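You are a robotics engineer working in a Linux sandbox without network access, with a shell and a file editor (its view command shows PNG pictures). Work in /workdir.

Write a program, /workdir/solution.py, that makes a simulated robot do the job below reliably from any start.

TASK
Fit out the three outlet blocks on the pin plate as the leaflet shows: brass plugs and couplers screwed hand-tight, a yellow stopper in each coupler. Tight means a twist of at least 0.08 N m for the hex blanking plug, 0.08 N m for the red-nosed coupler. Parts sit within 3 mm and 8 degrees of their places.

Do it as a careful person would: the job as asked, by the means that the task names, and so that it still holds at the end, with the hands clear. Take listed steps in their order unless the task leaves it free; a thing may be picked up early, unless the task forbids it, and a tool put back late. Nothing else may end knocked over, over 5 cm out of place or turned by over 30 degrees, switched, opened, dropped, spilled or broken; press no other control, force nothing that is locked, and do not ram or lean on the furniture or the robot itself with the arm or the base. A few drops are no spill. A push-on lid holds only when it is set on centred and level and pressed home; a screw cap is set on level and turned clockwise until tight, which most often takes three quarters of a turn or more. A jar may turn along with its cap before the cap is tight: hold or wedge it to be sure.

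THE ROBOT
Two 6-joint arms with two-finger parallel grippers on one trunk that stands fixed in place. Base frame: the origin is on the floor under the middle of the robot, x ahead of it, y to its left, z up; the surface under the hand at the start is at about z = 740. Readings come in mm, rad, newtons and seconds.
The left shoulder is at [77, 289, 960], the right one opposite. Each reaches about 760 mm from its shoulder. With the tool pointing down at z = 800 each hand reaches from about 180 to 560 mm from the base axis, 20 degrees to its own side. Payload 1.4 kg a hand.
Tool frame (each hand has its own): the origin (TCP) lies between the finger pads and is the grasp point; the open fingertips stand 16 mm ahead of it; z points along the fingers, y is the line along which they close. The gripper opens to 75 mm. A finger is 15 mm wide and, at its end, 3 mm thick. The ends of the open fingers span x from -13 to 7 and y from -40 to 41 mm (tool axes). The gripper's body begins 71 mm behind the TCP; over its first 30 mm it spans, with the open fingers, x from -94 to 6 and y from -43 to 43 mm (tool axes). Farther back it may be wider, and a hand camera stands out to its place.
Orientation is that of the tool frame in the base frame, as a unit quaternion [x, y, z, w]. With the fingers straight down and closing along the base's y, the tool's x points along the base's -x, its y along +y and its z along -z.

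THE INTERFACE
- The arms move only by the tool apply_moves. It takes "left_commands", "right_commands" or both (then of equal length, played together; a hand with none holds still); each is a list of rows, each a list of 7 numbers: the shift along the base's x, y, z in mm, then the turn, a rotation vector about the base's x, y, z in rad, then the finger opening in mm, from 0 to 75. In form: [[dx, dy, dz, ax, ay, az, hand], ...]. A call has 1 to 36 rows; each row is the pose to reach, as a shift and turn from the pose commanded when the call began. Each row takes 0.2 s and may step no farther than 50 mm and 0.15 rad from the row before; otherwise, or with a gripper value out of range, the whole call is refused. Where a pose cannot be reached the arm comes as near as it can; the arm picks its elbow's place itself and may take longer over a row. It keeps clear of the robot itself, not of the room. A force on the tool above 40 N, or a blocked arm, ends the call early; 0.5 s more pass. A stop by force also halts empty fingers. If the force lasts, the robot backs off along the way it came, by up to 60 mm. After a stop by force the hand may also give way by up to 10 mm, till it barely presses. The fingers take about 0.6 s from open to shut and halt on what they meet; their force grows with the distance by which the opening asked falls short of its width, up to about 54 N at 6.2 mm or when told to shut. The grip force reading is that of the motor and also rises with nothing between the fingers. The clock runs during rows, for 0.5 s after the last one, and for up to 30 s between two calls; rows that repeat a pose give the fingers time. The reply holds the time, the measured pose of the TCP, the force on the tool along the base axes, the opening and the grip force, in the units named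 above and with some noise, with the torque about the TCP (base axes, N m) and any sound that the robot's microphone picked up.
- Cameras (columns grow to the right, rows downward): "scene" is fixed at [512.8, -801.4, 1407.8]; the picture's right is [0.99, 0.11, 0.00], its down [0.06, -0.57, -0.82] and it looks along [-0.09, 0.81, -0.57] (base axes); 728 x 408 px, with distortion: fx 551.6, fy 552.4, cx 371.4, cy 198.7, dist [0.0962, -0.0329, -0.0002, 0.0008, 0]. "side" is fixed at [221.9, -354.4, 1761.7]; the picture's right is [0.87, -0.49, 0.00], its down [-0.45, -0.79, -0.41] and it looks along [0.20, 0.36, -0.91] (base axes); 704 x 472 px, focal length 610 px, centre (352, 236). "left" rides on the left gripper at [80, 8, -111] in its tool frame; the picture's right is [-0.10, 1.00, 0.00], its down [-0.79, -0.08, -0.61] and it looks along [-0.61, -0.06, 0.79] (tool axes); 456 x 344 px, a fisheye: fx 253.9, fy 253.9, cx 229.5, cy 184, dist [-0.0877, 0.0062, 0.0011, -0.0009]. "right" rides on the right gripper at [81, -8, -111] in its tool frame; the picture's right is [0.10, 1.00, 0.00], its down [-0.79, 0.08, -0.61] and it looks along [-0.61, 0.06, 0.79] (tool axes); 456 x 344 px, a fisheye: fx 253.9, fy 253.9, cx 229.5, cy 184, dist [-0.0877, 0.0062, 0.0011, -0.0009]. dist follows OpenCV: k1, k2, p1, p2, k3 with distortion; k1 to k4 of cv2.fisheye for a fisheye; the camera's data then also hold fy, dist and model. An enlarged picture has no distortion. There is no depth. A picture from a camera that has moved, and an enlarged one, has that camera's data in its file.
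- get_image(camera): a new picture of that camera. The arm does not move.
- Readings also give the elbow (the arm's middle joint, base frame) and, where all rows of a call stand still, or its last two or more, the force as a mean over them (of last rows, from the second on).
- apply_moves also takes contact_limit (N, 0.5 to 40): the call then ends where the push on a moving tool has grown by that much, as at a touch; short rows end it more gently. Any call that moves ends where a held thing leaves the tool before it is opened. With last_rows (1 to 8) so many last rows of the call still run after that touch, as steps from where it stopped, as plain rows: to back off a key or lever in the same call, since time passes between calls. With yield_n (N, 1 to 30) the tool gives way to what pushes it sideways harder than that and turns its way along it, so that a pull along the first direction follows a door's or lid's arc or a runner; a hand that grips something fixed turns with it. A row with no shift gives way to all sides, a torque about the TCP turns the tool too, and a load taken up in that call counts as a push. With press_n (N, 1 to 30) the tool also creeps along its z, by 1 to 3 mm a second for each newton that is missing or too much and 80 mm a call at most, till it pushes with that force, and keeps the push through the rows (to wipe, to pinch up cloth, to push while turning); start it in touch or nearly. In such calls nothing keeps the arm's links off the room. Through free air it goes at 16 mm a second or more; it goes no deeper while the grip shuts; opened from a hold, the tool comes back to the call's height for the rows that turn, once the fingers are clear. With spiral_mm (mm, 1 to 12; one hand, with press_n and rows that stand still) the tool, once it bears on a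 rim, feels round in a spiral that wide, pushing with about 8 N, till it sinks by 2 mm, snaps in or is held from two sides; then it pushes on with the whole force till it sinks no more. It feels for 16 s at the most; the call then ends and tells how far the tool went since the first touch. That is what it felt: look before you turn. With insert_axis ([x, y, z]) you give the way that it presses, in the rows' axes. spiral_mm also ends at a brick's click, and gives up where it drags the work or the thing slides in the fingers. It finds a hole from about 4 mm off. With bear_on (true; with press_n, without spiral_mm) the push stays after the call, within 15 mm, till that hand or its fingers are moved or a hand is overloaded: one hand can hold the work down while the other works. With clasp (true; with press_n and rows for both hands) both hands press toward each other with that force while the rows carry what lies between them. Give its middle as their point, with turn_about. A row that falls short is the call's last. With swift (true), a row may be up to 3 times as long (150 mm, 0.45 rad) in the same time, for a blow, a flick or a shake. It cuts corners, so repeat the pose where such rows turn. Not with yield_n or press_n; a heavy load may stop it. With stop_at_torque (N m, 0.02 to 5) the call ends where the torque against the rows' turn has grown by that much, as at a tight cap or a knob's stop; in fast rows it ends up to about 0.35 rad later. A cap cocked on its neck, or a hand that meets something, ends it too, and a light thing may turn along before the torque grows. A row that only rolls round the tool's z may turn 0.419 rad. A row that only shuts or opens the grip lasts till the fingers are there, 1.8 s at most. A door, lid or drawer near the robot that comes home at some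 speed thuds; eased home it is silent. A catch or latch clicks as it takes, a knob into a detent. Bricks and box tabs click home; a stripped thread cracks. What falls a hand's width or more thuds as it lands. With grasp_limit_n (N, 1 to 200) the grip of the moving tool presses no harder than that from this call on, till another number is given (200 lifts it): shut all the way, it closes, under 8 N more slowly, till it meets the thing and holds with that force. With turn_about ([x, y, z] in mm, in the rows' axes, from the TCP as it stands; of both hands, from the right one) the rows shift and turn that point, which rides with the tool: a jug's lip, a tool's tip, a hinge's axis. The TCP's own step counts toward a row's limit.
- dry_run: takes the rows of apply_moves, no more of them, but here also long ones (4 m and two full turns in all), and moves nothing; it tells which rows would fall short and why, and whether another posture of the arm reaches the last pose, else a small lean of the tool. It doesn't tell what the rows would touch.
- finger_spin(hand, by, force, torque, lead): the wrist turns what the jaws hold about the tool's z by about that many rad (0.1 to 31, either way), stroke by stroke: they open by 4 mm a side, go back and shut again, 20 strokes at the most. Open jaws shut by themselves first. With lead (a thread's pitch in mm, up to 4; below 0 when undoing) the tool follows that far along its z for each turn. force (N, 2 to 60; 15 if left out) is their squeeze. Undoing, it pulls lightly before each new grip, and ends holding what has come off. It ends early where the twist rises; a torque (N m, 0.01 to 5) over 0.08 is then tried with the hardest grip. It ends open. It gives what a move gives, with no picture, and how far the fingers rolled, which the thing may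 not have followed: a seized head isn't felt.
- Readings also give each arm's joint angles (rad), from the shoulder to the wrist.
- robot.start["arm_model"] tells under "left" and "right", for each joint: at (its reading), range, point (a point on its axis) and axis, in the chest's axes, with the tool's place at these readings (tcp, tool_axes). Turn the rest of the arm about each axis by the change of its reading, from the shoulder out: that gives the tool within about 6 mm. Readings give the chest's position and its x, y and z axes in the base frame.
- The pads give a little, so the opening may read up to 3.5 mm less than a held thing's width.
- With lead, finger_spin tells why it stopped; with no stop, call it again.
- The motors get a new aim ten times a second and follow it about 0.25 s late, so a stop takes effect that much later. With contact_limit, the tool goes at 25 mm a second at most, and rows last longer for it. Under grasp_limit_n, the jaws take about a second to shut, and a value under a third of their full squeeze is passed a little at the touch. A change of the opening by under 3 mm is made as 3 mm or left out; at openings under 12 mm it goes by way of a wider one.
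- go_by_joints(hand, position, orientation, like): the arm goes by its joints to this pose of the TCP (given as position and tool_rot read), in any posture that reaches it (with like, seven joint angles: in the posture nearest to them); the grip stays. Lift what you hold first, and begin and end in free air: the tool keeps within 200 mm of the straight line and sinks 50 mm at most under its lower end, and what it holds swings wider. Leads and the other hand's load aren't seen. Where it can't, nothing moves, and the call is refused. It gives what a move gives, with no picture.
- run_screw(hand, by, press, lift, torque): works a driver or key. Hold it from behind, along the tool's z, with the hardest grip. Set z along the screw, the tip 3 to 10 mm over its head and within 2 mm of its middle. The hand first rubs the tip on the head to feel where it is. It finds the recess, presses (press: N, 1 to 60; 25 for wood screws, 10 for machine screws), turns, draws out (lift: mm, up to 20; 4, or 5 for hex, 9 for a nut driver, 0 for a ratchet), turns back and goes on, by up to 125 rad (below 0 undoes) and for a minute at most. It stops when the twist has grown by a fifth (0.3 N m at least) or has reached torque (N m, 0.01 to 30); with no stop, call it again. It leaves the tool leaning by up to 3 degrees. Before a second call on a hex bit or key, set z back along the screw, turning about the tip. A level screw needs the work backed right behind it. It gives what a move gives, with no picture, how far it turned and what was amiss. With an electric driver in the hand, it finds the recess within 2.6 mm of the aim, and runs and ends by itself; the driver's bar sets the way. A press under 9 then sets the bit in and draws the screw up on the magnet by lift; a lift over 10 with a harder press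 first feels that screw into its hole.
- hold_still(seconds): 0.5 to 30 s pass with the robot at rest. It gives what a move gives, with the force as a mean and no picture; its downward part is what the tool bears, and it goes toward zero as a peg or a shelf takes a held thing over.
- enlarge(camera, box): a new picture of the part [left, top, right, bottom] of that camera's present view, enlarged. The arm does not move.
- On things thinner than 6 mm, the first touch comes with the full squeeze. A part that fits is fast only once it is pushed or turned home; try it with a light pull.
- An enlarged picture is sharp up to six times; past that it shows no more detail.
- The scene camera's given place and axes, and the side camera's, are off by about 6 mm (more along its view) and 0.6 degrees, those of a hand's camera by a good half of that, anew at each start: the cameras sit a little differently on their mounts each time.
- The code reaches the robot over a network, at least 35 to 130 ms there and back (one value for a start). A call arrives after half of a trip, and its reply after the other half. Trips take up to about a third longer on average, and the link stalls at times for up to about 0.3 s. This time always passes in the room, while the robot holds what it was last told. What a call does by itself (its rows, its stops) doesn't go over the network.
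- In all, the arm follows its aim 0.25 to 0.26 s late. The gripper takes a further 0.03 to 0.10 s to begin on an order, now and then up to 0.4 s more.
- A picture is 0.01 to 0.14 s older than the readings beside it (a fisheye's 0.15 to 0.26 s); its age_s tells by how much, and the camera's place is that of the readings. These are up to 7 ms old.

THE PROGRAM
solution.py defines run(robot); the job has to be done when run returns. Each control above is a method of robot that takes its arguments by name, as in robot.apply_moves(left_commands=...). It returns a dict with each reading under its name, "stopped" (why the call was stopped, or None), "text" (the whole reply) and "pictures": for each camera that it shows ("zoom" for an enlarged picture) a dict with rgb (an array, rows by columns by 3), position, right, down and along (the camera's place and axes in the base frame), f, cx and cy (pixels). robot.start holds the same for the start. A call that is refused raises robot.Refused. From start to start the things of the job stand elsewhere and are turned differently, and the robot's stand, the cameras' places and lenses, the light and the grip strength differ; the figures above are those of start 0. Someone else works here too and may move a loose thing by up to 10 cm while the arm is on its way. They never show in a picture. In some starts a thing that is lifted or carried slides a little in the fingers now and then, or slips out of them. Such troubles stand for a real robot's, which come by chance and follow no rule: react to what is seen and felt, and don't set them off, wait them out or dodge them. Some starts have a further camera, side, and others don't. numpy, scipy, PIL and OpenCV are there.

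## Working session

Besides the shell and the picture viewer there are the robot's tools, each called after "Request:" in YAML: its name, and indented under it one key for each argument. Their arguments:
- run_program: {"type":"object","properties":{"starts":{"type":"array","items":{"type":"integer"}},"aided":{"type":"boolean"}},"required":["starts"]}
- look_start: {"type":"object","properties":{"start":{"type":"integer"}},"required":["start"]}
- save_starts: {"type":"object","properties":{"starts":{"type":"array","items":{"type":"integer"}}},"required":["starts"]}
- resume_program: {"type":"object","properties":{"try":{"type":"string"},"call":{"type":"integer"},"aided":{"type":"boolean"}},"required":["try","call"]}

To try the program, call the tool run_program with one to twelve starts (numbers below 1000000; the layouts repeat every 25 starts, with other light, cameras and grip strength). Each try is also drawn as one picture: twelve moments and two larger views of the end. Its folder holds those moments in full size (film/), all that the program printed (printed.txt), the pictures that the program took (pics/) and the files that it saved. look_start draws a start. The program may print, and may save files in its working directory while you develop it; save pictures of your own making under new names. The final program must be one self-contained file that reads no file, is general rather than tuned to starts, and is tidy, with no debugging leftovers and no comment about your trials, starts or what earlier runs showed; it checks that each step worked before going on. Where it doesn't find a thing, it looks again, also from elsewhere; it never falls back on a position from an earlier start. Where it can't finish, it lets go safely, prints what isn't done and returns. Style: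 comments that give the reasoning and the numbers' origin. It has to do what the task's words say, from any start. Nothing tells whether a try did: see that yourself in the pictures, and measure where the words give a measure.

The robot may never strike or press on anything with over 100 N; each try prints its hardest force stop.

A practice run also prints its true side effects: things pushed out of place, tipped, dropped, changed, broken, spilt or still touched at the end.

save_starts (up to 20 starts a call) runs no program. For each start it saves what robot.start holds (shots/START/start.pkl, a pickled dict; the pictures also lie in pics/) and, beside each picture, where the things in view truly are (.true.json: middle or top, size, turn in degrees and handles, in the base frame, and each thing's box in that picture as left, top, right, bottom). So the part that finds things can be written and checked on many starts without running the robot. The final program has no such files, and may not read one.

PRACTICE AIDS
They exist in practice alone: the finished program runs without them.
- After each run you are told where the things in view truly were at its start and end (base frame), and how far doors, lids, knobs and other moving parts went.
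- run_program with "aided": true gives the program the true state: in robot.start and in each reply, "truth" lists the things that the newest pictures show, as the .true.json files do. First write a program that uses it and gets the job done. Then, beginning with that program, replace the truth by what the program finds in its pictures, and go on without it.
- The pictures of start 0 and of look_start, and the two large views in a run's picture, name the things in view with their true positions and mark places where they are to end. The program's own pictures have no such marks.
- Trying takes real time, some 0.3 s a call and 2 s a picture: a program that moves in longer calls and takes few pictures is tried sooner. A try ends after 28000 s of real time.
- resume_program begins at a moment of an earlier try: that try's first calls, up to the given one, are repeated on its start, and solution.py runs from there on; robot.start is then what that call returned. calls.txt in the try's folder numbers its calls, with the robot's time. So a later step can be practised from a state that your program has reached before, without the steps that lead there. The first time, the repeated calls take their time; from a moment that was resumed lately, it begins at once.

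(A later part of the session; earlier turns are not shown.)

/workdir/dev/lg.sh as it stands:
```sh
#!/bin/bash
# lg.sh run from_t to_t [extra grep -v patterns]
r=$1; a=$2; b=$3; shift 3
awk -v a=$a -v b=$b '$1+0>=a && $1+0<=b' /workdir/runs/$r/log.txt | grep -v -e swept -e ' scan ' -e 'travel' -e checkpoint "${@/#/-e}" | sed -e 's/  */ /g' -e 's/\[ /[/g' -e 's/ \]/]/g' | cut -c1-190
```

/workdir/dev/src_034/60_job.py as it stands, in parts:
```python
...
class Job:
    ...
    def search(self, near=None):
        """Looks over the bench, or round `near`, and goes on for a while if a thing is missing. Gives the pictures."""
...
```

```bash
cd /workdir && dev/lg.sh 034_start78 1085 1345 locate | cut -c1-170 | head -150
```

```text
1091 down [-0.1 -0.1 0.3] [0.2 -0. -0.3]
1098 again [np.float64(0.61), np.float64(0.2)] coupler at [42.1 -273.3 783.2] tilt 0 dir 142 | true coupler off [0.1 -0.3 0.2] yaw 171 tilt 0 moved [-1.3 -1.2 0.1]
1098 pick right cost 0.93 coupler at [42.1 -273.3 783.2] tilt 0 dir 142 | true coupler off [0.1 -0.3 0.2] yaw 171 tilt 0 yaw -8 lean 10 cant -0 pinch [-0. 0. 36.] axis [-
1111 again [np.float64(0.65), np.float64(0.66)] coupler at [42.6 -273.3 782.2] tilt 1 dir 1 | true coupler off [0.6 -0.3 -0.8] yaw 171 tilt 0 moved [0.5 -0. -1.]
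1111 take cost 0.93 yaw -14 lean 10 cant -0 pinch [-0. 0. 36.] axis [-0.2 0. -1.]
1115 again [np.float64(0.69)] coupler at [42.1 -273.4 783.3] tilt 1 dir -1 | true coupler off [0.1 -0.4 0.3] yaw 171 tilt 0 moved [-0.5 -0.1 1.1]
1118 at grasp [0.1 0. 0.5]
1119 shut [-0.1 0.2 -0.3] w 18.40
1122 gauge [0.61, 0.56, 0.49] shift [0.1 -0. -0.1] turn [0. 0.6 -0.] pinch [0. 0. 35.6] w 18.40 coupler at [40.1 -273.8 852.2] tilt 1 dir 76 | true coupler off [1.1 -0.8 
1122 release cost 3.45 fit 1.03
1122 fit the coupler of the middle outlet right yaw 75 lean 11 cant 0
1129 gauge [0.68, 0.63, 0.56] shift [0.1 -0. -0.1] turn [0.1 0.1 -0.] pinch [0.1 -0. 35.5] w 18.40 coupler at [69.1 -0.2 877.9] tilt 0 dir 165 | true coupler off [0.1 0.8
1132 gauge [0.62, 0.56, 0.49] shift [0. 0. -0.1] turn [0.1 0. -0.] pinch [0. -0.1 35.4] w 18.40 coupler at [69.8 1.8 828.9] tilt 0 dir 166 | true coupler off [-0.2 0.8 0.
1132 register [-0.1 0.8 15.8] tilt [-0.3 0.6] yaw 166.44
1137 gauge [0.6, 0.55, 0.35] shift [0.1 0. -0.] turn [0.1 -0. -0.] pinch [0. -0.1 35.4] w 18.40 coupler at [70.1 0.5 816.1] tilt 0 dir 165 | true coupler off [0.1 -0.5 2.
1137 register [0.4 0.2 1.9] tilt [-0.3 -0.1] yaw 165.12
1138 slide 1 [0.3 -0.6 1.7]
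1140 slide 1.50 [-0.1 -1.8 1.4]
1141 gauge [0.61, 0.56, 0.49] shift [0. -0. -0.] turn [0. 0. -0.] pinch [0. -0.1 35.4] w 18.40 coupler at [70.2 -0.2 816.4] tilt 0 dir 165 | true coupler off [0.2 -0.2 2.
1141 register [0.3 -0. 2.] tilt [-0.3 -0.] yaw 165.05
1143 slide 1 [0.7 -1.1 1.6]
1144 slide 1.50 [0.2 -1.5 1.5]
1146 slide 2 [-0.1 -2.1 1.4]
1147 slide 2.60 [-1.6 -5.4 -0.4]
1149 gauge [0.55, 0.54, 0.47] shift [0.5 0. 0.3] turn [-0.1 0. 0.] pinch [-0. -0.6 35.8] w 18.40 coupler at [69.3 -3.3 813.9] tilt 1 dir 165 | true coupler off [0.3 -0.3 
1149 register [-0.2 -2.4 -1.3] tilt [0.2 1.3] yaw 163.85
1150 slide 1 [-0.6 0.3 -1.7]
1152 gauge [0.57, 0.51, 0.34] shift [-0.1 -0. 0.] turn [-0.1 -0.5 0.] pinch [0. -0.6 35.8] w 18.20 coupler at [69.5 0.2 812.8] tilt 0 dir 165 | true coupler off [0.5 2.2 
1152 register [-0.1 -1.4 -1.3] tilt [-0.4 0.9] yaw 164.66
1153 slide 1 [-0.3 -0.3 -1.3]
1155 slide 1.50 [-0.8 0.4 -1.3]
1156 slide 2 [-0.9 0.8 -1.3]
1157 slide 2.60 [-0.7 1.8 -1.4]
1159 slide 3.20 [-0.8 3.7 -2.]
1160 gauge [0.56, 0.5, 0.38] shift [0. -0.1 0.1] turn [0.2 0.3 -0.] pinch [0.1 -0.6 35.8] w 18.20 coupler at [69.5 2. 812.5] tilt 0 dir 165 | true coupler off [0.5 2. 1.5
1160 register [0.1 -0.4 -1.4] tilt [-0.4 -0.2] yaw 164.96
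1162 slide 1 [-0.2 0.7 -1.7]
1164 gauge [0.53, 0.49, 0.36] shift [0. -0. 0.] turn [0.1 0.2 -0.] pinch [0.1 -0.6 35.9] w 18.20 coupler at [70.2 -1.1 812.8] tilt 0 dir 165 | true coupler off [1.2 -1.1 
1164 register [0.1 -0.5 -1.4] tilt [-0.6 -0.1] yaw 164.95
1165 slide 1 [-0.5 0.9 -1.3]
1167 slide 1.50 [-0.6 1.4 -1.4]
1168 slide 2 [-0.8 1.8 -1.6]
1169 TROUBLE the coupler of the middle outlet did not go in
1173 release cost 3.44 fit 0.91
1173 fit the coupler of the middle outlet right yaw 75 lean 11 cant 0
1183 gauge [0.65, 0.64, 0.57] shift [0.1 0. 0.] turn [0. 0.3 -0.] pinch [0.1 -0.6 35.9] w 18.20 coupler at [69. -0. 875.8] tilt 0 dir 165 | true coupler off [0. 1. 0.8] y
1186 gauge [0.56, 0.57, 0.5] shift [0.7 0.1 -0.6] turn [-0.1 0.9 0.] pinch [0. -1.2 35.5] w 18.20 coupler at [69.8 -0.4 828.] tilt 1 dir 165 | true coupler off [-0.2 0.6 
1186 register [0.1 -2.7 15.2] tilt [0.2 1.5] yaw 164.63
1190 gauge [0.6, 0.55, 0.48] shift [-0. -0. 0.] turn [0. 0. -0.] pinch [0. -1.2 35.5] w 18.20 coupler at [71. -0.1 816.2] tilt 0 dir 165 | true coupler off [-0. -1.1 2.2]
1190 register [1.4 -0.4 2.2] tilt [-0.3 0.5] yaw 164.94
1192 slide 1 [0.7 -0.3 2.]
1193 slide 1.50 [-0.1 0.4 1.8]
1194 slide 2 [-3. -1. -0.1]
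1196 gauge [0.57, 0.5, 0.36] shift [0.1 0. 0.1] turn [-0. -0.3 0.] pinch [0. -1.4 35.6] w 18.20 coupler at [68.8 -0.9 813.7] tilt 0 dir 165 | true coupler off [-0.2 0.1 2
1196 register [-0.1 -1.8 -1.1] tilt [-0.6 1.1] yaw 164.90
1198 slide 1 [0.2 -1.5 -1.2]
1199 slide 1.50 [-0.2 -0.2 -1.]
1200 slide 2 [-0.5 0.2 -1.2]
1202 slide 2.60 [-0.5 0.7 -1.5]
1203 slide 3.20 [-0.6 1.1 -1.4]
1205 slide 4.20 [-0.3 2.5 -1.2]
1206 gauge [0.55, 0.52, 0.37] shift [-0.1 -0. 0.1] turn [0.1 -0.2 -0.] pinch [0. -1.3 35.6] w 18.20 coupler at [70.1 0.5 812.8] tilt 1 dir 165 | true coupler off [1.1 0.5
1206 register [0. -1. -1.1] tilt [-0.6 0.2] yaw 165.43
1208 slide 1 [-0.6 0.3 -1.3]
1209 slide 1.50 [-0.6 0.8 -1.3]
1211 slide 2 [-0.8 1. -1.3]
1212 slide 2.60 [-0.9 1.4 -1.2]
1213 slide 3.20 [-0.8 1.7 -1.4]
1215 slide 4.20 [-0.9 2.4 -1.5]
1216 gauge [0.56, 0.52, 0.37] shift [-0.1 -0.1 0.1] turn [0.1 0. -0.] pinch [0.1 -1.2 35.7] w 18.20 coupler at [69.9 0.3 813.] tilt 0 dir 165 | true coupler off [-0.1 -0.
1216 register [0.2 -0.8 -1.2] tilt [-0.5 0.3] yaw 165.19
1218 slide 1 [-0.5 -0.1 -1.3]
1219 slide 1.50 [-0.5 0.5 -1.3]
1221 slide 2 [-0.6 0.7 -1.4]
1222 slide 2.60 [-0.6 1.2 -1.5]
1223 slide 3.20 [-0.7 1.6 -1.4]
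1225 slide 4.20 [-1. 1.9 -1.3]
1226 gauge [0.55, 0.51, 0.38] shift [-0. -0. 0.1] turn [0.1 0.1 -0.] pinch [0.1 -1.1 35.8] w 18.20 coupler at [69.8 0.1 812.7] tilt 0 dir 165 | true coupler off [-0.2 -0.
1226 register [0.2 -0.8 -1.3] tilt [-0.5 0.3] yaw 165.22
1228 slide 1 [-0.2 0.3 -1.1]
1229 slide 1.50 [-0.4 0.6 -1.2]
1231 slide 2 [-0.3 0.9 -1.1]
1232 slide 2.60 [-0.3 1.5 -1.1]
1233 slide 3.20 [-0.3 1.8 -1.2]
1235 slide 4.20 [-0.6 2.2 -1.3]
1236 gauge [0.55, 0.51, 0.39] shift [-0. -0. 0.] turn [0. -0. -0.] pinch [0.1 -1.1 35.8] w 18.20 coupler at [70.2 0.3 813.2] tilt 0 dir 165 | true coupler off [0.2 -0.7 2
1236 register [0.2 -0.7 -1.4] tilt [-0.5 0.3] yaw 165.13
1238 slide 1 [-0.2 0. -1.6]
1239 TROUBLE the coupler of the middle outlet did not go in
1243 release cost 3.46 fit 0.93
1258 gauge [0.56, 0.54, 0.47] shift [0. 0.1 -0.] turn [-0. 0.2 0.] pinch [0.1 -1.1 35.8] w 18.20 coupler at [-40.9 -187.2 854.] tilt 1 dir 75 | true coupler off [1.1 -0.2
1258 put coupler at [-42. -188. 783.1] tilt 0 dir 75 | true coupler off [0. -1. -69.9] yaw 166 tilt 1 yaw -15 lean 12 cant 1
1265 down [-0.9 -0.1 1.3] [0.2 0.2 0.]
1271 again [np.float64(0.65), np.float64(0.66)] coupler at [-43.8 -187.2 783.3] tilt 1 dir -1 | true coupler off [0.2 -0.2 0.3] yaw 166 tilt 0 moved [-0.9 0.6 0.2]
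1271 pick right cost 0.93 coupler at [-43.8 -187.2 783.3] tilt 1 dir -1 | true coupler off [0.2 -0.2 0.3] yaw 166 tilt 0 yaw -1 lean 10 cant -0 pinch [-0. 0. 36.] axis [-
1283 again [np.float64(0.64), np.float64(0.63)] coupler at [-43.7 -187.1 782.8] tilt 1 dir -1 | true coupler off [0.3 -0.1 -0.2] yaw 166 tilt 0 moved [0.1 0.1 -0.5]
1283 take cost 0.93 yaw -1 lean 10 cant -0 pinch [-0. 0. 36.] axis [-0.2 0. -1.]
1286 again [np.float64(0.64)] coupler at [-43.9 -187.3 783.3] tilt 1 dir -0 | true coupler off [0.1 -0.3 0.3] yaw 166 tilt 0 moved [-0.2 -0.2 0.5]
1289 at grasp [-1.1 -0. 0.5]
1290 shut [-1.5 0.2 -0.1] w 18.90
1293 gauge [0.54, 0.5, 0.43] shift [-0.2 -0.2 -0.2] turn [0.1 0.3 -0.] pinch [0.2 1.7 35.3] w 18.90 coupler at [-44.5 -187.1 852.9] tilt 1 dir 88 | true coupler off [0.5 
1293 release cost 3.44 fit 1.10
1293 fit the coupler of the middle outlet right yaw 75 lean 10 cant 0
1300 gauge [0.69, 0.63, 0.56] shift [0.1 0.1 -0.1] turn [0.1 0. -0.] pinch [0.1 1.7 35.3] w 18.90 coupler at [70.8 -1.8 877.8] tilt 0 dir 165 | true coupler off [-0.2 0.2
1303 gauge [0.58, 0.52, 0.45] shift [0. -0. -0.] turn [0.1 -0.1 -0.] pinch [0.1 1.6 35.2] w 18.90 coupler at [70.5 1. 828.3] tilt 0 dir 165 | true coupler off [0.5 0. 1.3
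1303 register [1. -0.4 15.2] tilt [-0.3 0.5] yaw 164.88
1307 gauge [0.61, 0.57, 0.5] shift [0. 0. -0.1] turn [0.1 0. -0.] pinch [0. 1.6 35.2] w 18.90 coupler at [71.3 0.7 816.2] tilt 0 dir 165 | true coupler off [1.3 -1.3 2.2]
1307 register [0.9 1.3 1.8] tilt [-0.3 0.1] yaw 165.38
1309 slide 1 [1.2 -0.1 1.3]
1310 slide 1.50 [0.7 -0.7 1.1]
1312 slide 2 [0.5 -1.2 1.]
1313 slide 2.60 [-1.2 -5.3 -1.5]
1314 gauge [0.57, 0.54, 0.34] shift [0.1 0. 0.1] turn [0. -0.4 -0.] pinch [0. 1.4 35.3] w 18.90 coupler at [70. -2.5 813.3] tilt 0 dir 165 | true coupler off [1. -1.5 2.3
1314 register [-0.1 -1.5 -1.3] tilt [-0.3 1.] yaw 164.90
1316 slide 1 [-0.7 0.6 -1.5]
1317 gauge [0.58, 0.5, 0.35] shift [-0.1 -0. 0.] turn [0. -0.1 -0.] pinch [0. 1.5 35.3] w 18.90 coupler at [69.8 0. 812.9] tilt 1 dir 165 | true coupler off [0.8 1. 1.9] 
1317 register [0. -0.8 -1.4] tilt [-0.3 0.3] yaw 164.97
1319 slide 1 [-0.9 1.3 -1.6]
1320 gauge [0.59, 0.52, 0.33] shift [-0. -0. 0.] turn [0. 0.1 -0.] pinch [0. 1.5 35.4] w 18.90 coupler at [69.6 -0. 812.8] tilt 0 dir 165 | true coupler off [0.6 1. 1.8] 
1320 register [0. -0.7 -1.4] tilt [-0.4 0.2] yaw 165.00
1322 slide 1 [-0.6 1. -1.6]
1324 gauge [0.58, 0.52, 0.34] shift [-0.1 0. 0.] turn [0. -0.1 -0.] pinch [0. 1.5 35.4] w 18.90 coupler at [69.7 0.1 813.1] tilt 0 dir 165 | true coupler off [-0.3 1.1 2.
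1324 register [0.1 -0.6 -1.4] tilt [-0.4 0.1] yaw 165.08
1325 slide 1 [-0.4 0.6 -1.7]
1327 gauge [0.57, 0.51, 0.34] shift [-0. 0. 0.1] turn [0.1 0.1 -0.] pinch [-0. 1.6 35.4] w 18.90 coupler at [70. -0.5 813.] tilt 0 dir 165 | true coupler off [-0. -0.5 2.
1327 register [0.1 -0.6 -1.5] tilt [-0.5 0.3] yaw 165.12
1329 slide 1 [-0.2 0.6 -1.7]
1330 TROUBLE the coupler of the middle outlet did not go in
1334 release cost 3.45 fit 1.03
1334 fit the coupler of the middle outlet right yaw 75 lean 10 cant 1
1343 gauge [0.69, 0.64, 0.57] shift [0. 0. 0.] turn [-0. 0.3 0.] pinch [-0. 1.7 35.5] w 18.90 coupler at [70.6 0.9 880.1] tilt 0 dir 165 | true coupler off [-0.4 0.9 1.1]
```

```bash
cd /workdir && cat > dev/sk.py <<'EOF'
"""sk.py RUN t0 t1: compact view of seek"""
import sys,re
run,t0,t1=sys.argv[1],float(sys.argv[2]),float(sys.argv[3])
sl=[];g=''
for l in open(f'/workdir/runs/{run}/log.txt'):
    try: t=float(l.split()[0])
    except: continue
    if not t0<=t<=t1: continue
    l=re.sub(r' +',' ',l).replace('[ ','[').replace(' ]',']').strip()
    if ' slide ' in l: sl.append(l.split('slide ')[1]); continue
    if ' gauge ' in l:
        m=re.search(r'gauge (\[.*?\]).*pinch (\[.*?\]) w (\S+).*?(off \[.*?\]) yaw \S+ (tilt \S+)',l); g=' '.join(m.groups()) if m else l; continue
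    if sl and ('register' in l or 'TROUBLE' in l): print('      slides',len(sl),sl[-1]); sl=[]
    if ' register ' in l: print(l.split(' yaw')[0],'|',g)
    elif re.search(r'TROUBLE| fit | take |inspect',l) and 'release' not in l: print(l[:130])
EOF
python3 dev/sk.py 034_start79 120 300; python3 dev/sk.py 034_start82 1735 1835
```

```text
120 register [1.6 -0.3 15.3] tilt [0.1 0.1] | [0.73, 0.67, 0.6] [-2.6 0.3 9.5] 50.80 off [1.9 0.2 -0.3] tilt 1
125 register [0.3 -0.4 -2.2] tilt [-0.7 -0.2] | [0.72, 0.66, 0.59] [-2.7 0.3 9.5] 50.80 off [0.8 -0.4 -0.] tilt 0
      slides 1 1 [1.3 1.7 -5.3]
128 register [0.2 -0.4 -7.2] tilt [-0.2 -0.6] | [0.72, 0.62, 0.55] [-2.8 0.3 9.6] 50.80 off [0.9 -0.1 0.5] tilt 1
130 register [0.2 -0.5 -7.3] tilt [-0.1 -0.4] | [0.7, 0.64, 0.57] [-2.9 0.2 9.6] 50.80 off [0.1 -1.2 1.2] tilt 1
131 register [0.4 -0.6 -7.6] tilt [-0.4 -0.5] | [0.72, 0.64, 0.57] [-3.1 0.3 9.8] 50.80 off [-0.4 -1.1 0.7] tilt 0
141 inspect 0.79 [0.1 -0.2 0.7] slant 0.72 block at [38. 84.8 777.2] tilt 0 dir 0 | true block off [-1. -0.2 1.2] yaw 0 tilt 0
145 take cost 2.23 yaw -0 lean 35 cant 0 pinch [-3. 0. 11.] axis [-0.6 0. -0.8]
154 fit the block of the middle outlet left yaw 0 lean 35 cant -0
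162 register [1.8 -0.3 14.3] tilt [-0.2 0.3] | [0.56, 0.51, 0.44] [-2.1 0.3 11.2] 50.80 off [0.5 0.6 -0.1] tilt 1
166 register [1.8 2.1 -3.4] tilt [-0.1 -0.3] | [0.62, 0.6, 0.53] [-2.4 0.2 11.2] 50.80 off [0.3 1.8 -1.] tilt 1
      slides 1 1 [1.3 0.6 -4.9]
169 register [2.2 2.1 -8.] tilt [0.1 -0.2] | [0.63, 0.59, 0.52] [-2.8 0.1 11.4] 50.80 off [2.2 1.3 -1.3] tilt 1
      slides 1 1 [1.3 1.1 -8.]
173 register [2.1 2.1 -9.7] tilt [0. 0.1] | [0.59, 0.53, 0.46] [-2.7 0.2 11.4] 50.80 off [2.1 1. -1.3] tilt 1
      slides 1 1 [1.1 0.7 -9.4]
176 register [2.2 2. -9.7] tilt [0. 0.1] | [0.61, 0.57, 0.5] [-2.8 0.3 11.4] 50.80 off [1.8 1. -1.5] tilt 1
      slides 1 1 [1.3 1.1 -8.9]
179 register [2.6 2.2 -9.8] tilt [0.2 -0.2] | [0.63, 0.59, 0.52] [-3.1 0.2 11.5] 50.80 off [2.5 1.1 -1.] tilt 1
      slides 1 1 [1.5 1.1 -9.2]
182 register [2.7 2. -9.9] tilt [0.1 -0.2] | [0.62, 0.58, 0.51] [-3.3 0.3 11.5] 50.80 off [2.5 1. -1.] tilt 1
      slides 1 1 [1.5 0.9 -9.5]
186 TROUBLE the block of the middle outlet did not go in
190 fit the block of the middle outlet left yaw 0 lean 34 cant 0
194 register [2.7 1.4 9.3] tilt [-0.6 -0.3] | [0.57, 0.54, 0.47] [-3.5 0.3 11.6] 50.80 off [2.7 0.9 -0.6] tilt 1
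198 register [0.6 1. -0.9] tilt [0.2 0.] | [0.66, 0.61, 0.54] [-3.8 0.2 11.7] 50.80 off [2.9 1.2 -2.] tilt 1
      slides 2 1.50 [0.2 -2.1 -0.9]
203 register [1.2 -0.6 -1.2] tilt [-0.1 0.3] | [0.64, 0.59, 0.52] [-3.9 0.3 11.8] 50.80 off [3.8 1.2 -1.6] tilt 1
      slides 5 3.20 [-2.5 1.5 -1.1]
211 register [-0.3 1.4 -0.9] tilt [0.2 -0.1] | [0.65, 0.61, 0.54] [-4.1 0.3 11.7] 50.80 off [3.1 1.2 -1.2] tilt 1
      slides 3 2 [0.5 -5.4 -0.7]
217 register [0.8 -4. -1.4] tilt [-0.2 1.] | [0.66, 0.6, 0.53] [-4.2 0.3 11.8] 50.80 off [3.4 0.9 -1.7] tilt 2
      slides 5 3.20 [0.8 6.6 -0.8]
226 register [-0.7 3.7 -0.7] tilt [-0.2 -1.1] | [0.65, 0.6, 0.53] [-4.1 0.3 11.8] 50.80 off [5.2 3. -1.9] tilt 1
      slides 2 1.50 [-1.1 -5.8 -0.8]
231 register [1.4 -4.5 -1.3] tilt [-0.2 1.] | [0.66, 0.61, 0.54] [-4.2 0.3 11.8] 50.80 off [2.9 0.1 -1.4] tilt 2
      slides 4 2.60 [0.5 4.4 -1.2]
238 TROUBLE the block of the middle outlet did not go in
272 take cost 0.48 yaw -30 lean 15 cant -0 pinch [-3. 0. 11.] axis [-0.3 0. -1.]
282 fit the block of the middle outlet right yaw 0 lean 15 cant 0
289 register [2.3 0.8 13.5] tilt [-0.1 -0.3] | [0.76, 0.71, 0.64] [-4. -0. 10.7] 50.80 off [0.2 0.7 -0.] tilt 0
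293 register [-0.2 -0.2 -2.3] tilt [0.1 -0.2] | [0.73, 0.68, 0.61] [-3.9 0. 10.7] 50.80 off [0.2 1.2 -0.1] tilt 0
      slides 1 1 [0.3 1.5 -7.1]
297 register [-0. -0.1 -9.3] tilt [0.1 -0.3] | [0.76, 0.72, 0.65] [-4. 0. 10.8] 50.80 off [-0.1 1.6 0.4] tilt 0
299 register [-0.1 -0.1 -9.5] tilt [0. -0.1] | [0.75, 0.7, 0.63] [-4. -0. 10.7] 50.80 off [-0.6 0.9 -0.6] tilt 0
1736 register [1.2 -2.6 14.2] tilt [-0.2 -0.6] | [0.37, 0.3, 0.25] [-0. 0.1 15.] 16.60 off [-0.3 -0.9 2.2] tilt 1
1740 register [1.7 -0.3 3.2] tilt [-0.5 -0.5] | [0.4, 0.34, 0.26] [-0. 0.2 15.] 16.60 off [-0.2 -3.6 2.7] tilt 1
      slides 4 2.60 [-2.4 -1.3 2.7]
1747 register [-0.5 -1.6 3.5] tilt [0.2 0.1] | [0.38, 0.32, 0.07] [-0.1 0.2 15.] 16.60 off [-0.6 -3.5 3.5] tilt 1
      slides 3 2 [2.1 2.1 3.4]
1753 register [2.3 0.8 3.5] tilt [-0.5 -0.5] | [0.4, 0.34, 0.27] [-0. 0.2 15.] 16.60 off [0.3 -4. 4.1] tilt 1
      slides 6 4.20 [-2.8 -2.6 2.2]
1763 register [-0.8 -1.3 3.4] tilt [-0.1 -0.2] | [0.38, 0.35, 0.12] [-0.1 0.2 15.] 16.60 off [0.5 -4.3 3.7] tilt 0
      slides 4 2.60 [9.6 2. 3.4]
1770 register [10.2 3.6 3.5] tilt [-2.1 -0.8] | [0.38, 0.33, 0.23] [-0.1 0.2 15.] 16.60 off [0.4 -4.6 3.9] tilt 2
      slides 6 4.20 [-3.9 -0.2 2.1]
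1780 register [-0.3 -1.5 3.3] tilt [-0.4 -0.2] | [0.41, 0.37, 0.13] [-0. 0.2 15.] 16.60 off [-1.1 -2.5 3.5] tilt 0
      slides 4 2.60 [0.6 8.1 3.]
1788 TROUBLE the stopper of the middle outlet did not go in
1792 fit the stopper of the middle outlet right yaw 75 lean 20 cant -0
1801 register [1.1 -3.9 10.6] tilt [0.2 -0.3] | [0.37, 0.31, 0.25] [-0. 0.2 15.] 16.60 off [-0.3 -1.2 2.5] tilt 0
1805 register [2.6 -2.5 2.2] tilt [-0.3 -0.5] | [0.38, 0.35, 0.26] [-0. 0.3 15.] 16.60 off [-0.6 -1.9 2.7] tilt 1
      slides 4 2.60 [-1.4 0.6 1.9]
1812 register [-0.5 -1.8 3.3] tilt [-0.2 -0.2] | [0.41, 0.37, 0.21] [-0. 0.3 15.] 16.60 off [-0.2 -3.6 2.8] tilt 0
      slides 4 2.60 [5. 11.2 -1.8]
1819 register [5.6 10.1 -4.5] tilt [-1.2 -1.9] | [0.27, 0.22, 0.14] [-0.1 0.3 15.] 16.60 off [-0. -3.7 3.] tilt 2
      slides 1 1 [4.9 6.3 -4.7]
1822 register [4.9 10.2 -4.4] tilt [-1. -1.5] | [0.28, 0.23, 0.14] [-0. 0.3 15.] 16.60 off [1. -4.6 2.8] tilt 2
      slides 1 1 [5.2 8.1 -4.6]
1825 register [4.8 10.3 -4.5] tilt [-1. -1.7] | [0.28, 0.24, 0.15] [-0.1 0.3 15.] 16.60 off [1.1 -3.2 3.1] tilt 2
      slides 1 1 [4.4 8.2 -4.6]
1828 register [4.9 10.7 -4.5] tilt [-1. -2.5] | [0.28, 0.25, 0.14] [-0.1 0.3 15.] 16.60 off [0.4 -2.8 3.] tilt 2
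      slides 1 1 [4.6 8.3 -4.8]
1831 TROUBLE the stopper of the middle outlet did not go in
```

```bash
cd /workdir && python3 dev/sk.py 034_start84 645 800;  python3 dev/sk.py 034_start86 1685 1740; python3 dev/sk.py 034_start87 640 712; python3 dev/sk.py 034_start89 620 680; python3 dev/sk.py 034_start83 1400 1465
```

```text
656 inspect 0.46 [-0.4 -0.1 0.3] slant 0.75 plug at [29.4 -0.1 793.3] tilt 1 dir -165 | true plug off [-0.6 -0.1 1.3] yaw 134 tilt
665 take cost 0.78 yaw 21 lean 25 cant -0 pinch [0. -0. 17.8] axis [-0.4 0. -0.9]
676 fit the plug of the right outlet right yaw 105 lean 24 cant 0
686 register [2. -0.2 17.1] tilt [-0.4 0.1] | [0.28, 0.24, 0.15] [-0. 1.3 18.] 18.00 off [0.4 -1.8 1.9] tilt 1
691 register [1.7 0.6 2.1] tilt [-0.7 -0.2] | [0.28, 0.11, 0.12] [-0. 1.3 18.] 18.00 off [2.1 -3.2 2.4] tilt 1
      slides 1 1 [0.3 -4.1 -0.8]
694 register [0.9 -3. -1.3] tilt [-0.4 0.5] | [0.27, 0.21, 0.1] [0.1 1. 18.4] 18.00 off [1.8 -3.3 2.3] tilt 0
      slides 6 4.20 [-1. 2.3 -1.]
704 register [0.9 -2.9 -1.4] tilt [-0. -0.1] | [0.22, 0.19, 0.07] [0.1 0.9 18.6] 18.00 off [0.9 -1.1 2.3] tilt 0
      slides 2 1.50 [0.1 -1.4 -1.6]
709 register [0.8 -2.9 -1.4] tilt [0.1 0.] | [0.24, 0.21, 0.07] [0.1 1. 18.5] 18.00 off [1.8 -4.2 2.2] tilt 0
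      slides 4 2.60 [-0.3 -0.6 -1.5]
716 register [0.8 -2.9 -1.4] tilt [-0.1 -0.1] | [0.26, 0.23, 0.08] [0.1 1. 18.5] 18.00 off [1.3 -2.9 1.9] tilt 0
      slides 1 1 [0.2 -1.7 -1.6]
720 register [0.8 -3. -1.4] tilt [-0.2 -0.] | [0.24, 0.21, 0.07] [0.1 1. 18.5] 18.00 off [2. -4.1 2.2] tilt 0
      slides 1 1 [-0.2 -1.8 -1.6]
723 TROUBLE the plug of the right outlet did not go in
727 fit the plug of the right outlet right yaw 105 lean 24 cant 0
735 register [1.9 -0.2 17.5] tilt [-0.3 0.1] | [0.26, 0.21, 0.14] [0.1 1.3 18.1] 18.00 off [1.1 -2. 2.1] tilt 1
740 register [1.1 0.6 2.3] tilt [-0.5 -0.2] | [0.28, 0.12, 0.14] [0.1 1.2 18.2] 18.00 off [2. -3.4 2.8] tilt 1
      slides 2 1.50 [0.3 -2.8 1.7]
745 register [0.6 -3.4 -1.] tilt [0.5 0.8] | [0.26, 0.21, 0.1] [0.1 0.9 18.7] 18.00 off [1.2 -4.3 2.6] tilt 1
      slides 6 4.20 [-0.1 1. -1.4]
755 register [1. -3.1 -1.2] tilt [-0.7 0.4] | [0.27, 0.22, 0.13] [0.1 0.9 18.7] 18.00 off [1. -2. 2.1] tilt 0
      slides 6 4.20 [0. -0.3 -0.7]
765 register [0.9 -3.1 -1.2] tilt [-0.3 0.6] | [0.24, 0.2, 0.11] [0.1 1. 18.7] 18.00 off [1.5 -3.3 2.3] tilt 0
      slides 6 4.20 [-0.5 -0.4 -0.8]
776 register [0.9 -3.1 -1.3] tilt [-0.1 0.5] | [0.23, 0.2, 0.05] [0.1 1. 18.7] 18.00 off [1.5 -3.2 2.2] tilt 0
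      slides 6 4.20 [-0.5 -0.5 -0.9]
786 register [0.8 -3.1 -1.3] tilt [0.1 0.5] | [0.23, 0.21, 0.06] [0.1 1. 18.7] 18.00 off [1.4 -3.4 2.4] tilt 0
      slides 6 4.20 [-0.6 -0.2 -0.9]
797 TROUBLE the plug of the right outlet did not go in
1695 fit the stopper of the middle outlet left yaw -45 lean 20 cant 0
1703 register [-2.2 -0.2 9.8] tilt [0.1 0.1] | [0.34, 0.31, 0.23] [-0.1 0.2 12.2] 17.10 off [0.3 0.8 3.3] tilt 1
1708 register [1.1 -0.4 2.1] tilt [-0.3 0.1] | [0.37, 0.31, 0.24] [-0.1 0.2 12.2] 16.90 off [-2.6 1.3 1.9] tilt 0
      slides 4 2.60 [-1.6 0.8 1.7]
1717 register [-0.8 0.5 1.9] tilt [-0.1 -0.1] | [0.39, 0.33, 0.24] [0.1 0.2 12.2] 16.90 off [-1.6 1.6 2.9] tilt 0
      slides 1 1 [-2. 3.4 -5.3]
1722 register [-1.9 2.1 -5.6] tilt [1. -1.2] | [0.28, 0.23, 0.11] [0.1 0.2 12.2] 16.90 off [-2. 1.6 3.1] tilt 1
      slides 1 1 [-2.4 -0.2 -5.6]
1727 register [-2. 2.1 -5.9] tilt [0.7 -0.9] | [0.3, 0.25, 0.11] [0. 0.2 12.2] 16.90 off [-0.8 0.6 2.9] tilt 1
      slides 1 1 [-2.2 1. -5.7]
1730 register [-2. 2. -5.8] tilt [0.5 -0.9] | [0.27, 0.23, 0.13] [0.1 0.2 12.2] 16.90 off [-1.6 0.1 2.6] tilt 0
      slides 1 1 [-1.7 1.5 -5.6]
1733 register [-2.1 2. -5.8] tilt [0.6 -0.9] | [0.29, 0.24, 0.1] [0.1 0.2 12.2] 16.90 off [-1.1 0.7 2.6] tilt 0
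      slides 1 1 [-1.7 1.8 -5.6]
1737 TROUBLE the stopper of the middle outlet did not go in
646 fit the plug of the right outlet right yaw 105 lean 10 cant -0
653 register [1.2 -0.3 13.9] tilt [-0.3 0.5] | [0.35, 0.3, 0.22] [0. 2. 14.2] 18.50 off [0.9 -1.6 3.7] tilt 2
657 register [0.9 0.6 3.9] tilt [-0.3 0.4] | [0.37, 0.33, 0.29] [0.1 2. 14.2] 18.50 off [1.7 -3.9 3.8] tilt 1
      slides 4 2.60 [0.3 -2.5 3.6]
665 register [0.8 0.3 3.9] tilt [-0.4 0.5] | [0.38, 0.34, 0.25] [0.3 2. 14.2] 18.50 off [1.3 -2.1 4.6] tilt 1
      slides 4 2.60 [-0.6 -3.3 3.7]
672 register [0.2 -0.4 3.9] tilt [-0.5 0.5] | [0.39, 0.32, 0.27] [0.3 2. 14.2] 18.50 off [2.3 -4.2 4.2] tilt 1
      slides 5 3.20 [2.2 -6. 0.9]
681 register [1.1 -3.6 0.8] tilt [-0.7 1.4] | [0.36, 0.29, 0.19] [0.2 1.8 14.4] 18.20 off [1.5 -2.2 4.5] tilt 0
      slides 6 4.20 [0. 0.6 0.4]
691 register [0.9 -3.4 0.4] tilt [-0.4 0.6] | [0.34, 0.29, 0.22] [-0. 1.7 14.5] 18.20 off [0.1 -2.5 3.6] tilt 0
      slides 6 4.20 [0.3 -0.6 0.6]
701 register [0.9 -3.4 0.4] tilt [-0.4 0.7] | [0.33, 0.28, 0.22] [-0. 1.7 14.5] 18.20 off [0.6 -3.9 3.9] tilt 0
      slides 6 4.20 [0.2 -0.7 0.6]
711 TROUBLE the plug of the right outlet did not go in
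622 take cost 2.93 yaw 23 lean 35 cant 0 pinch [0. -0. 17.5] axis [-0.6 0. -0.8]
633 fit the plug of the right outlet right yaw 90 lean 35 cant 0
642 register [-1.1 -1.5 10.7] tilt [-0.2 0.6] | [0.31, 0.26, 0.19] [-0.2 0.5 17.3] 18.00 off [0.4 -2.4 2.3] tilt 1
646 register [-0.6 1. 1.7] tilt [-0.3 -0.] | [0.27, 0.21, 0.09] [-0.1 0.5 17.2] 18.00 off [0.4 -3.1 1.4] tilt 0
      slides 3 2 [1.2 -1.7 1.3]
652 register [-0.5 0.9 1.8] tilt [-0.2 -0.] | [0.31, 0.26, 0.18] [-0.1 0.6 17.2] 18.00 off [1. -4. 2.2] tilt 1
      slides 6 4.20 [2.3 -3.3 0.7]
662 register [0.7 -0.8 1.9] tilt [0.1 -0.2] | [0.31, 0.25, 0.14] [-0.1 0.6 17.2] 18.00 off [-0.1 -3.2 2.] tilt 1
      slides 3 2 [-1.3 -4. -1.9]
669 register [-0.6 -3.6 -1.7] tilt [0.4 0.6] | [0.23, 0.19, 0.13] [-0.1 0.5 17.4] 18.00 off [-0.4 -1.7 1.8] tilt 0
      slides 1 1 [-1.4 -2.2 -1.7]
672 register [-0.5 -3.6 -1.8] tilt [0.3 0.6] | [0.24, 0.2, 0.13] [-0.1 0.4 17.5] 18.00 off [-0.3 -1.6 1.8] tilt 0
      slides 1 1 [-1. -3. -2.]
675 register [-0.5 -3.5 -1.7] tilt [0.3 0.6] | [0.2, 0.15, 0.06] [-0.1 0.5 17.3] 18.00 off [0.1 -3.3 1.5] tilt 0
      slides 1 1 [-0.9 -2.7 -1.6]
678 TROUBLE the plug of the right outlet did not go in
1418 take cost 0.90 yaw 10 lean 10 cant 0 pinch [-0. 0. 36.] axis [-0.2 0. -1.]
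1429 fit the coupler of the right outlet right yaw 60 lean 10 cant 0
1437 register [0.8 0.2 13.3] tilt [0. 0.4] | [0.58, 0.53, 0.46] [-0.1 0.2 35.3] 18.70 off [-1.3 -0.4 1.2] tilt 0
1441 register [0.2 0.5 0.8] tilt [0.3 0.1] | [0.6, 0.54, 0.47] [-0.1 0.1 35.2] 18.70 off [-0.4 -0.3 1.2] tilt 1
      slides 4 2.60 [-2.7 -6.2 -2.1]
1448 register [-2.3 -3.5 -2.] tilt [0.6 0.8] | [0.54, 0.48, 0.43] [-0.1 -0.1 35.4] 18.20 off [-1. -1.7 1.2] tilt 5
      slides 1 1 [-2.6 -2.4 -1.8]
1451 register [-2.3 -3.4 -2.] tilt [0.6 0.7] | [0.53, 0.52, 0.45] [-0.2 -0.1 35.4] 18.20 off [-2. -0.4 1.4] tilt 5
      slides 1 1 [-2.4 -2.3 -2.1]
1454 register [-2.3 -3.3 -2.] tilt [0.5 0.6] | [0.52, 0.52, 0.45] [-0.2 -0.1 35.4] 18.20 off [-1.1 -0.5 1.8] tilt 5
      slides 1 1 [-2.1 -2.9 -1.8]
1457 register [-2.3 -3.3 -2.] tilt [0.6 0.6] | [0.51, 0.51, 0.44] [-0.2 -0.1 35.4] 18.20 off [-1.3 -1.3 1.4] tilt 5
      slides 1 1 [-1.9 -2.1 -2.]
1460 register [-2.2 -3.3 -1.9] tilt [0.5 0.6] | [0.53, 0.5, 0.43] [-0.2 -0.1 35.4] 18.20 off [-0.9 -0.6 1.5] tilt 5
      slides 1 1 [-2.1 -2.6 -1.8]
1464 TROUBLE the coupler of the right outlet did not go in
```

```bash
cd /workdir && cat > dev/k1.py <<'EOF'
import sys,re,glob,numpy as np
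def vec(s): return np.array([float(x) for x in s.strip('[]').split()])
def parse(run):
    out=[];cur=None;g=None;sl=[];lift=None;after=None
    for l in open(f'{run}/log.txt'):
        try: t=float(l.split()[0])
        except: continue
        l=re.sub(r' +',' ',l).replace('[ ','[').replace(' ]',']').strip()
        m=re.search(r' fit the (\w+) of the (\w+) outlet (\w+) yaw (\S+) lean (\S+)',l)
        if m: cur=dict(run=run[-2:],t=t,kind=m[1],hand=m[3],yaw=float(m[4]),lean=float(m[5]),regs=[],ok=True,lift=lift,again=again); out.append(cur); sl=[]
        elif ' again ' in l:
            m=re.search(r'off (\[.*?\]) yaw',l); again=vec(m[1]) if m else None
        elif ' shut ' in l: after=True
        elif ' slide ' in l: m=re.search(r'slide (\S+) (\[.*\])',l); sl.append((float(m[1]),vec(m[2])))
        elif ' gauge ' in l:
            m=re.search(r'off (\[.*?\]) yaw \S+ tilt (\S+)',l); g=vec(m[1]) if m else None
            if after: lift=g; after=False
        elif ' register ' in l and cur is not None:
            cur['regs'].append((vec(re.search(r'register (\[.*?\])',l)[1]),g,sl)); sl=[]
        elif 'did not go in' in l: cur['ok']=False
    return out
if __name__=='__main__':
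  np.set_printoptions(precision=1,suppress=True,linewidth=200)
  for run in sorted(glob.glob('/workdir/runs/%s_*'%sys.argv[1])):
    fits=parse(run)
    for hand in ('left','right'):
        print(run[-2:],hand[0],' '.join('%s%s %.1f/%.1f/%.1f/%.1f'%(f['kind'][0],'' if f['ok'] else '!',f['again'][2],f['lift'][2],f['regs'][1][1][2],f['regs'][1][0][2]-f['regs'][1][1][2]) for f in fits if f['hand']==hand and len(f['regs'])>1))
EOF
python3 dev/k1.py 034
```

```text
75 l b 5.2/5.5/-0.2/1.0 b 0.2/2.2/0.0/-5.8 b 0.5/1.4/-0.7/-3.2 p 0.7/1.4/0.8/-4.0 c 0.9/0.3/1.3/-4.2 c 0.5/1.1/1.1/-3.9 s 0.8/0.7/1.2/-0.5 s 0.1/-0.4/1.0/-7.4
75 r p 0.2/0.3/1.6/-0.4 p -0.2/1.4/0.8/-3.6 c 0.1/0.5/1.7/-0.3 s 2.1/1.4/2.5/0.4
76 l b 0.3/2.4/1.9/-8.1 b 1.7/0.9/1.0/-5.0 b 0.4/1.7/1.6/-5.9 p 0.1/0.4/0.5/-3.8 p 0.6/1.3/0.5/-3.5 c 0.7/2.6/1.0/-0.2 c 0.1/1.2/1.2/-3.5 c -1.0/0.4/0.4/-0.1 s 0.4/0.1/3.1/-0.4 s 1.1/2.0/1.8/-0.8 s 1.1/1.8/1.5/-0.6
76 r p 0.9/2.4/0.0/-3.2
77 l b -0.0/1.2/0.8/-1.8 b 0.7/1.0/0.3/-5.5 b 0.0/0.2/0.1/-3.3 p 1.1/0.6/1.1/-3.7 c 0.4/1.5/0.4/-0.5 c -0.4/0.7/0.6/0.0 s 0.9/1.3/1.2/-5.7 s 0.6/1.1/0.9/-0.5
77 r p -0.0/1.7/1.0/-3.9 p 0.6/1.4/1.1/0.4 c 0.1/1.1/1.3/-0.8 s 1.1/0.3/0.3/-6.1
78 l b 0.3/2.1/0.9/-5.6 b 0.0/1.4/-0.2/-2.3 c 0.8/0.7/0.2/0.0
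78 r b -1.0/1.8/-0.3/0.4 p 0.2/0.3/1.2/-3.2 p 0.6/0.9/1.2/-3.1 p 1.0/2.5/1.1/-3.2 c! 0.3/1.2/2.1/-0.2 c! 0.3/1.2/2.2/0.0 c! 0.3/0.9/2.2/-0.4 c 0.3/0.9/1.8/-0.1 c! -0.1/0.6/1.7/-0.2 c -0.1/0.6/2.1/-3.8 s 1.2/1.0/1.3/-0.2 s 0.5/0.1/-0.3/-4.3 s 1.7/1.4/2.8/-7.3
79 l b -0.5/1.3/-0.0/-2.2 b! 0.3/2.2/-1.0/-2.4 b! 0.3/2.2/-2.0/1.1 c 0.9/1.2/-0.2/-2.8 s 0.6/1.2/1.0/-0.4
79 r b -0.2/1.3/-0.1/-2.2 b 0.8/2.0/0.9/-2.6 p 0.8/1.0/1.2/-3.9 p 0.7/0.9/1.5/-3.9 p 0.7/2.8/1.3/-4.0 c 0.6/1.0/0.8/0.0 c 0.4/0.7/1.5/0.2 s 1.2/1.5/1.1/-0.2 s 1.4/0.4/1.0/-0.2
82 l b 1.5/3.4/0.1/-3.0 b 0.7/2.0/0.6/-5.6 b 0.5/2.0/-1.5/1.0 c -0.4/0.4/0.7/0.2 s 0.4/0.9/1.5/-6.4
82 r p 0.8/2.1/1.0/-3.8 p 1.2/2.6/1.6/-3.8 p 0.8/1.4/2.0/-3.8 c 0.6/1.4/1.9/-0.6 c 0.4/0.7/2.1/-0.1 s! 1.5/1.3/2.7/0.5 s! 1.5/1.3/2.7/-0.5 s 1.2/1.5/1.6/0.6 s 0.8/0.4/1.6/-0.6
83 l b -0.1/0.2/0.5/-1.8 b 0.9/0.8/1.3/-3.6 b 0.5/0.9/-0.1/-2.6 p 0.4/1.4/0.4/-4.0 c 0.1/0.6/-0.1/-3.0 c -0.2/0.8/1.3/-4.2 s 1.2/0.7/2.6/-6.6 s 1.3/0.7/2.9/-0.2
83 r p 0.5/1.2/0.6/-3.6 p 0.3/-0.4/0.9/-3.7 c! 0.4/1.4/1.2/-0.4 c 0.4/1.4/1.6/-0.3 s 1.1/0.5/0.7/0.1
84 l b 0.7/2.3/0.0/-3.6 b -0.2/1.4/0.3/-2.7 b -0.2/0.8/0.3/-2.4 p 0.3/2.2/0.5/-3.6 c 0.1/1.2/1.1/-3.9 c 0.2/1.6/0.9/-0.4 s 1.1/1.5/1.0/-0.3 s 1.4/2.2/0.5/-3.4
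84 r p 1.3/1.8/0.5/-3.4 p! 0.9/4.8/2.4/-0.3 p! 0.9/4.8/2.8/-0.5 p 0.5/1.2/1.3/-0.5 c 0.2/0.5/1.0/0.1 s 0.9/1.2/1.3/-0.2
86 l b -0.2/1.4/0.1/-5.2 b 1.6/2.4/0.6/-5.7 b 0.3/1.4/-0.6/-1.1 p 0.4/1.3/0.3/-3.5 p 0.9/1.6/0.3/-3.2 c 1.4/1.7/1.1/-3.5 c 0.8/1.7/0.6/-3.2 s 0.3/0.6/1.5/-0.4 s! 1.0/1.8/1.9/0.2 s! 1.0/1.8/2.2/-0.3 s 1.1/1.2/1.3/-7.6
86 r p 0.4/2.4/0.9/-3.4 c 0.8/1.3/0.2/0.7 s 1.1/0.3/0.1/-6.6
87 l b 0.9/2.3/0.5/-6.0 b 0.1/1.6/-1.1/0.8 c 0.9/1.2/0.9/-3.9 s 0.5/0.7/0.0/-5.6
87 r b 0.5/1.4/-0.5/-0.5 p 0.3/1.4/1.5/-0.4 p 0.9/1.6/1.4/0.1 p! -0.7/4.0/3.8/0.1 p! -0.7/4.0/3.6/0.3 p 0.2/0.2/1.1/-3.6 c -0.1/0.2/2.0/-0.3 c 0.2/0.8/0.7/-3.5 s 1.6/1.1/0.6/-6.0 s 1.5/1.5/1.8/-7.1
88 l b 1.1/2.1/0.6/-3.1 b 0.6/2.2/0.4/-2.6 p 1.1/2.0/0.6/-3.7 p 0.5/1.2/0.4/-3.6 c 0.7/1.9/0.6/-3.5 c 1.1/2.0/1.5/-4.0 s 1.3/2.9/2.2/-7.7 s 1.5/1.8/1.4/-5.5
88 r b 1.7/2.5/-0.3/-4.5 p 1.0/2.6/0.5/-2.9 c 0.5/1.8/0.9/0.0 s 1.0/1.4/1.2/-7.9
89 l b 0.9/1.8/0.8/0.3 b 0.7/2.2/0.6/-3.3 p -0.1/1.5/0.1/-3.2 p 0.7/1.7/0.6/-3.7 p 0.5/2.0/0.3/-0.2 c 0.6/0.7/0.7/-0.1 c 0.6/1.2/1.0/-3.4 c 0.7/2.0/0.1/-3.1 s 0.9/1.0/1.1/-5.7 s 0.7/-0.1/0.4/-5.9 s 1.2/1.7/1.2/-6.2
89 r b 0.1/0.7/-0.4/-1.3 p! 0.6/2.8/1.4/0.3 p! 0.6/2.8/1.6/0.2
```

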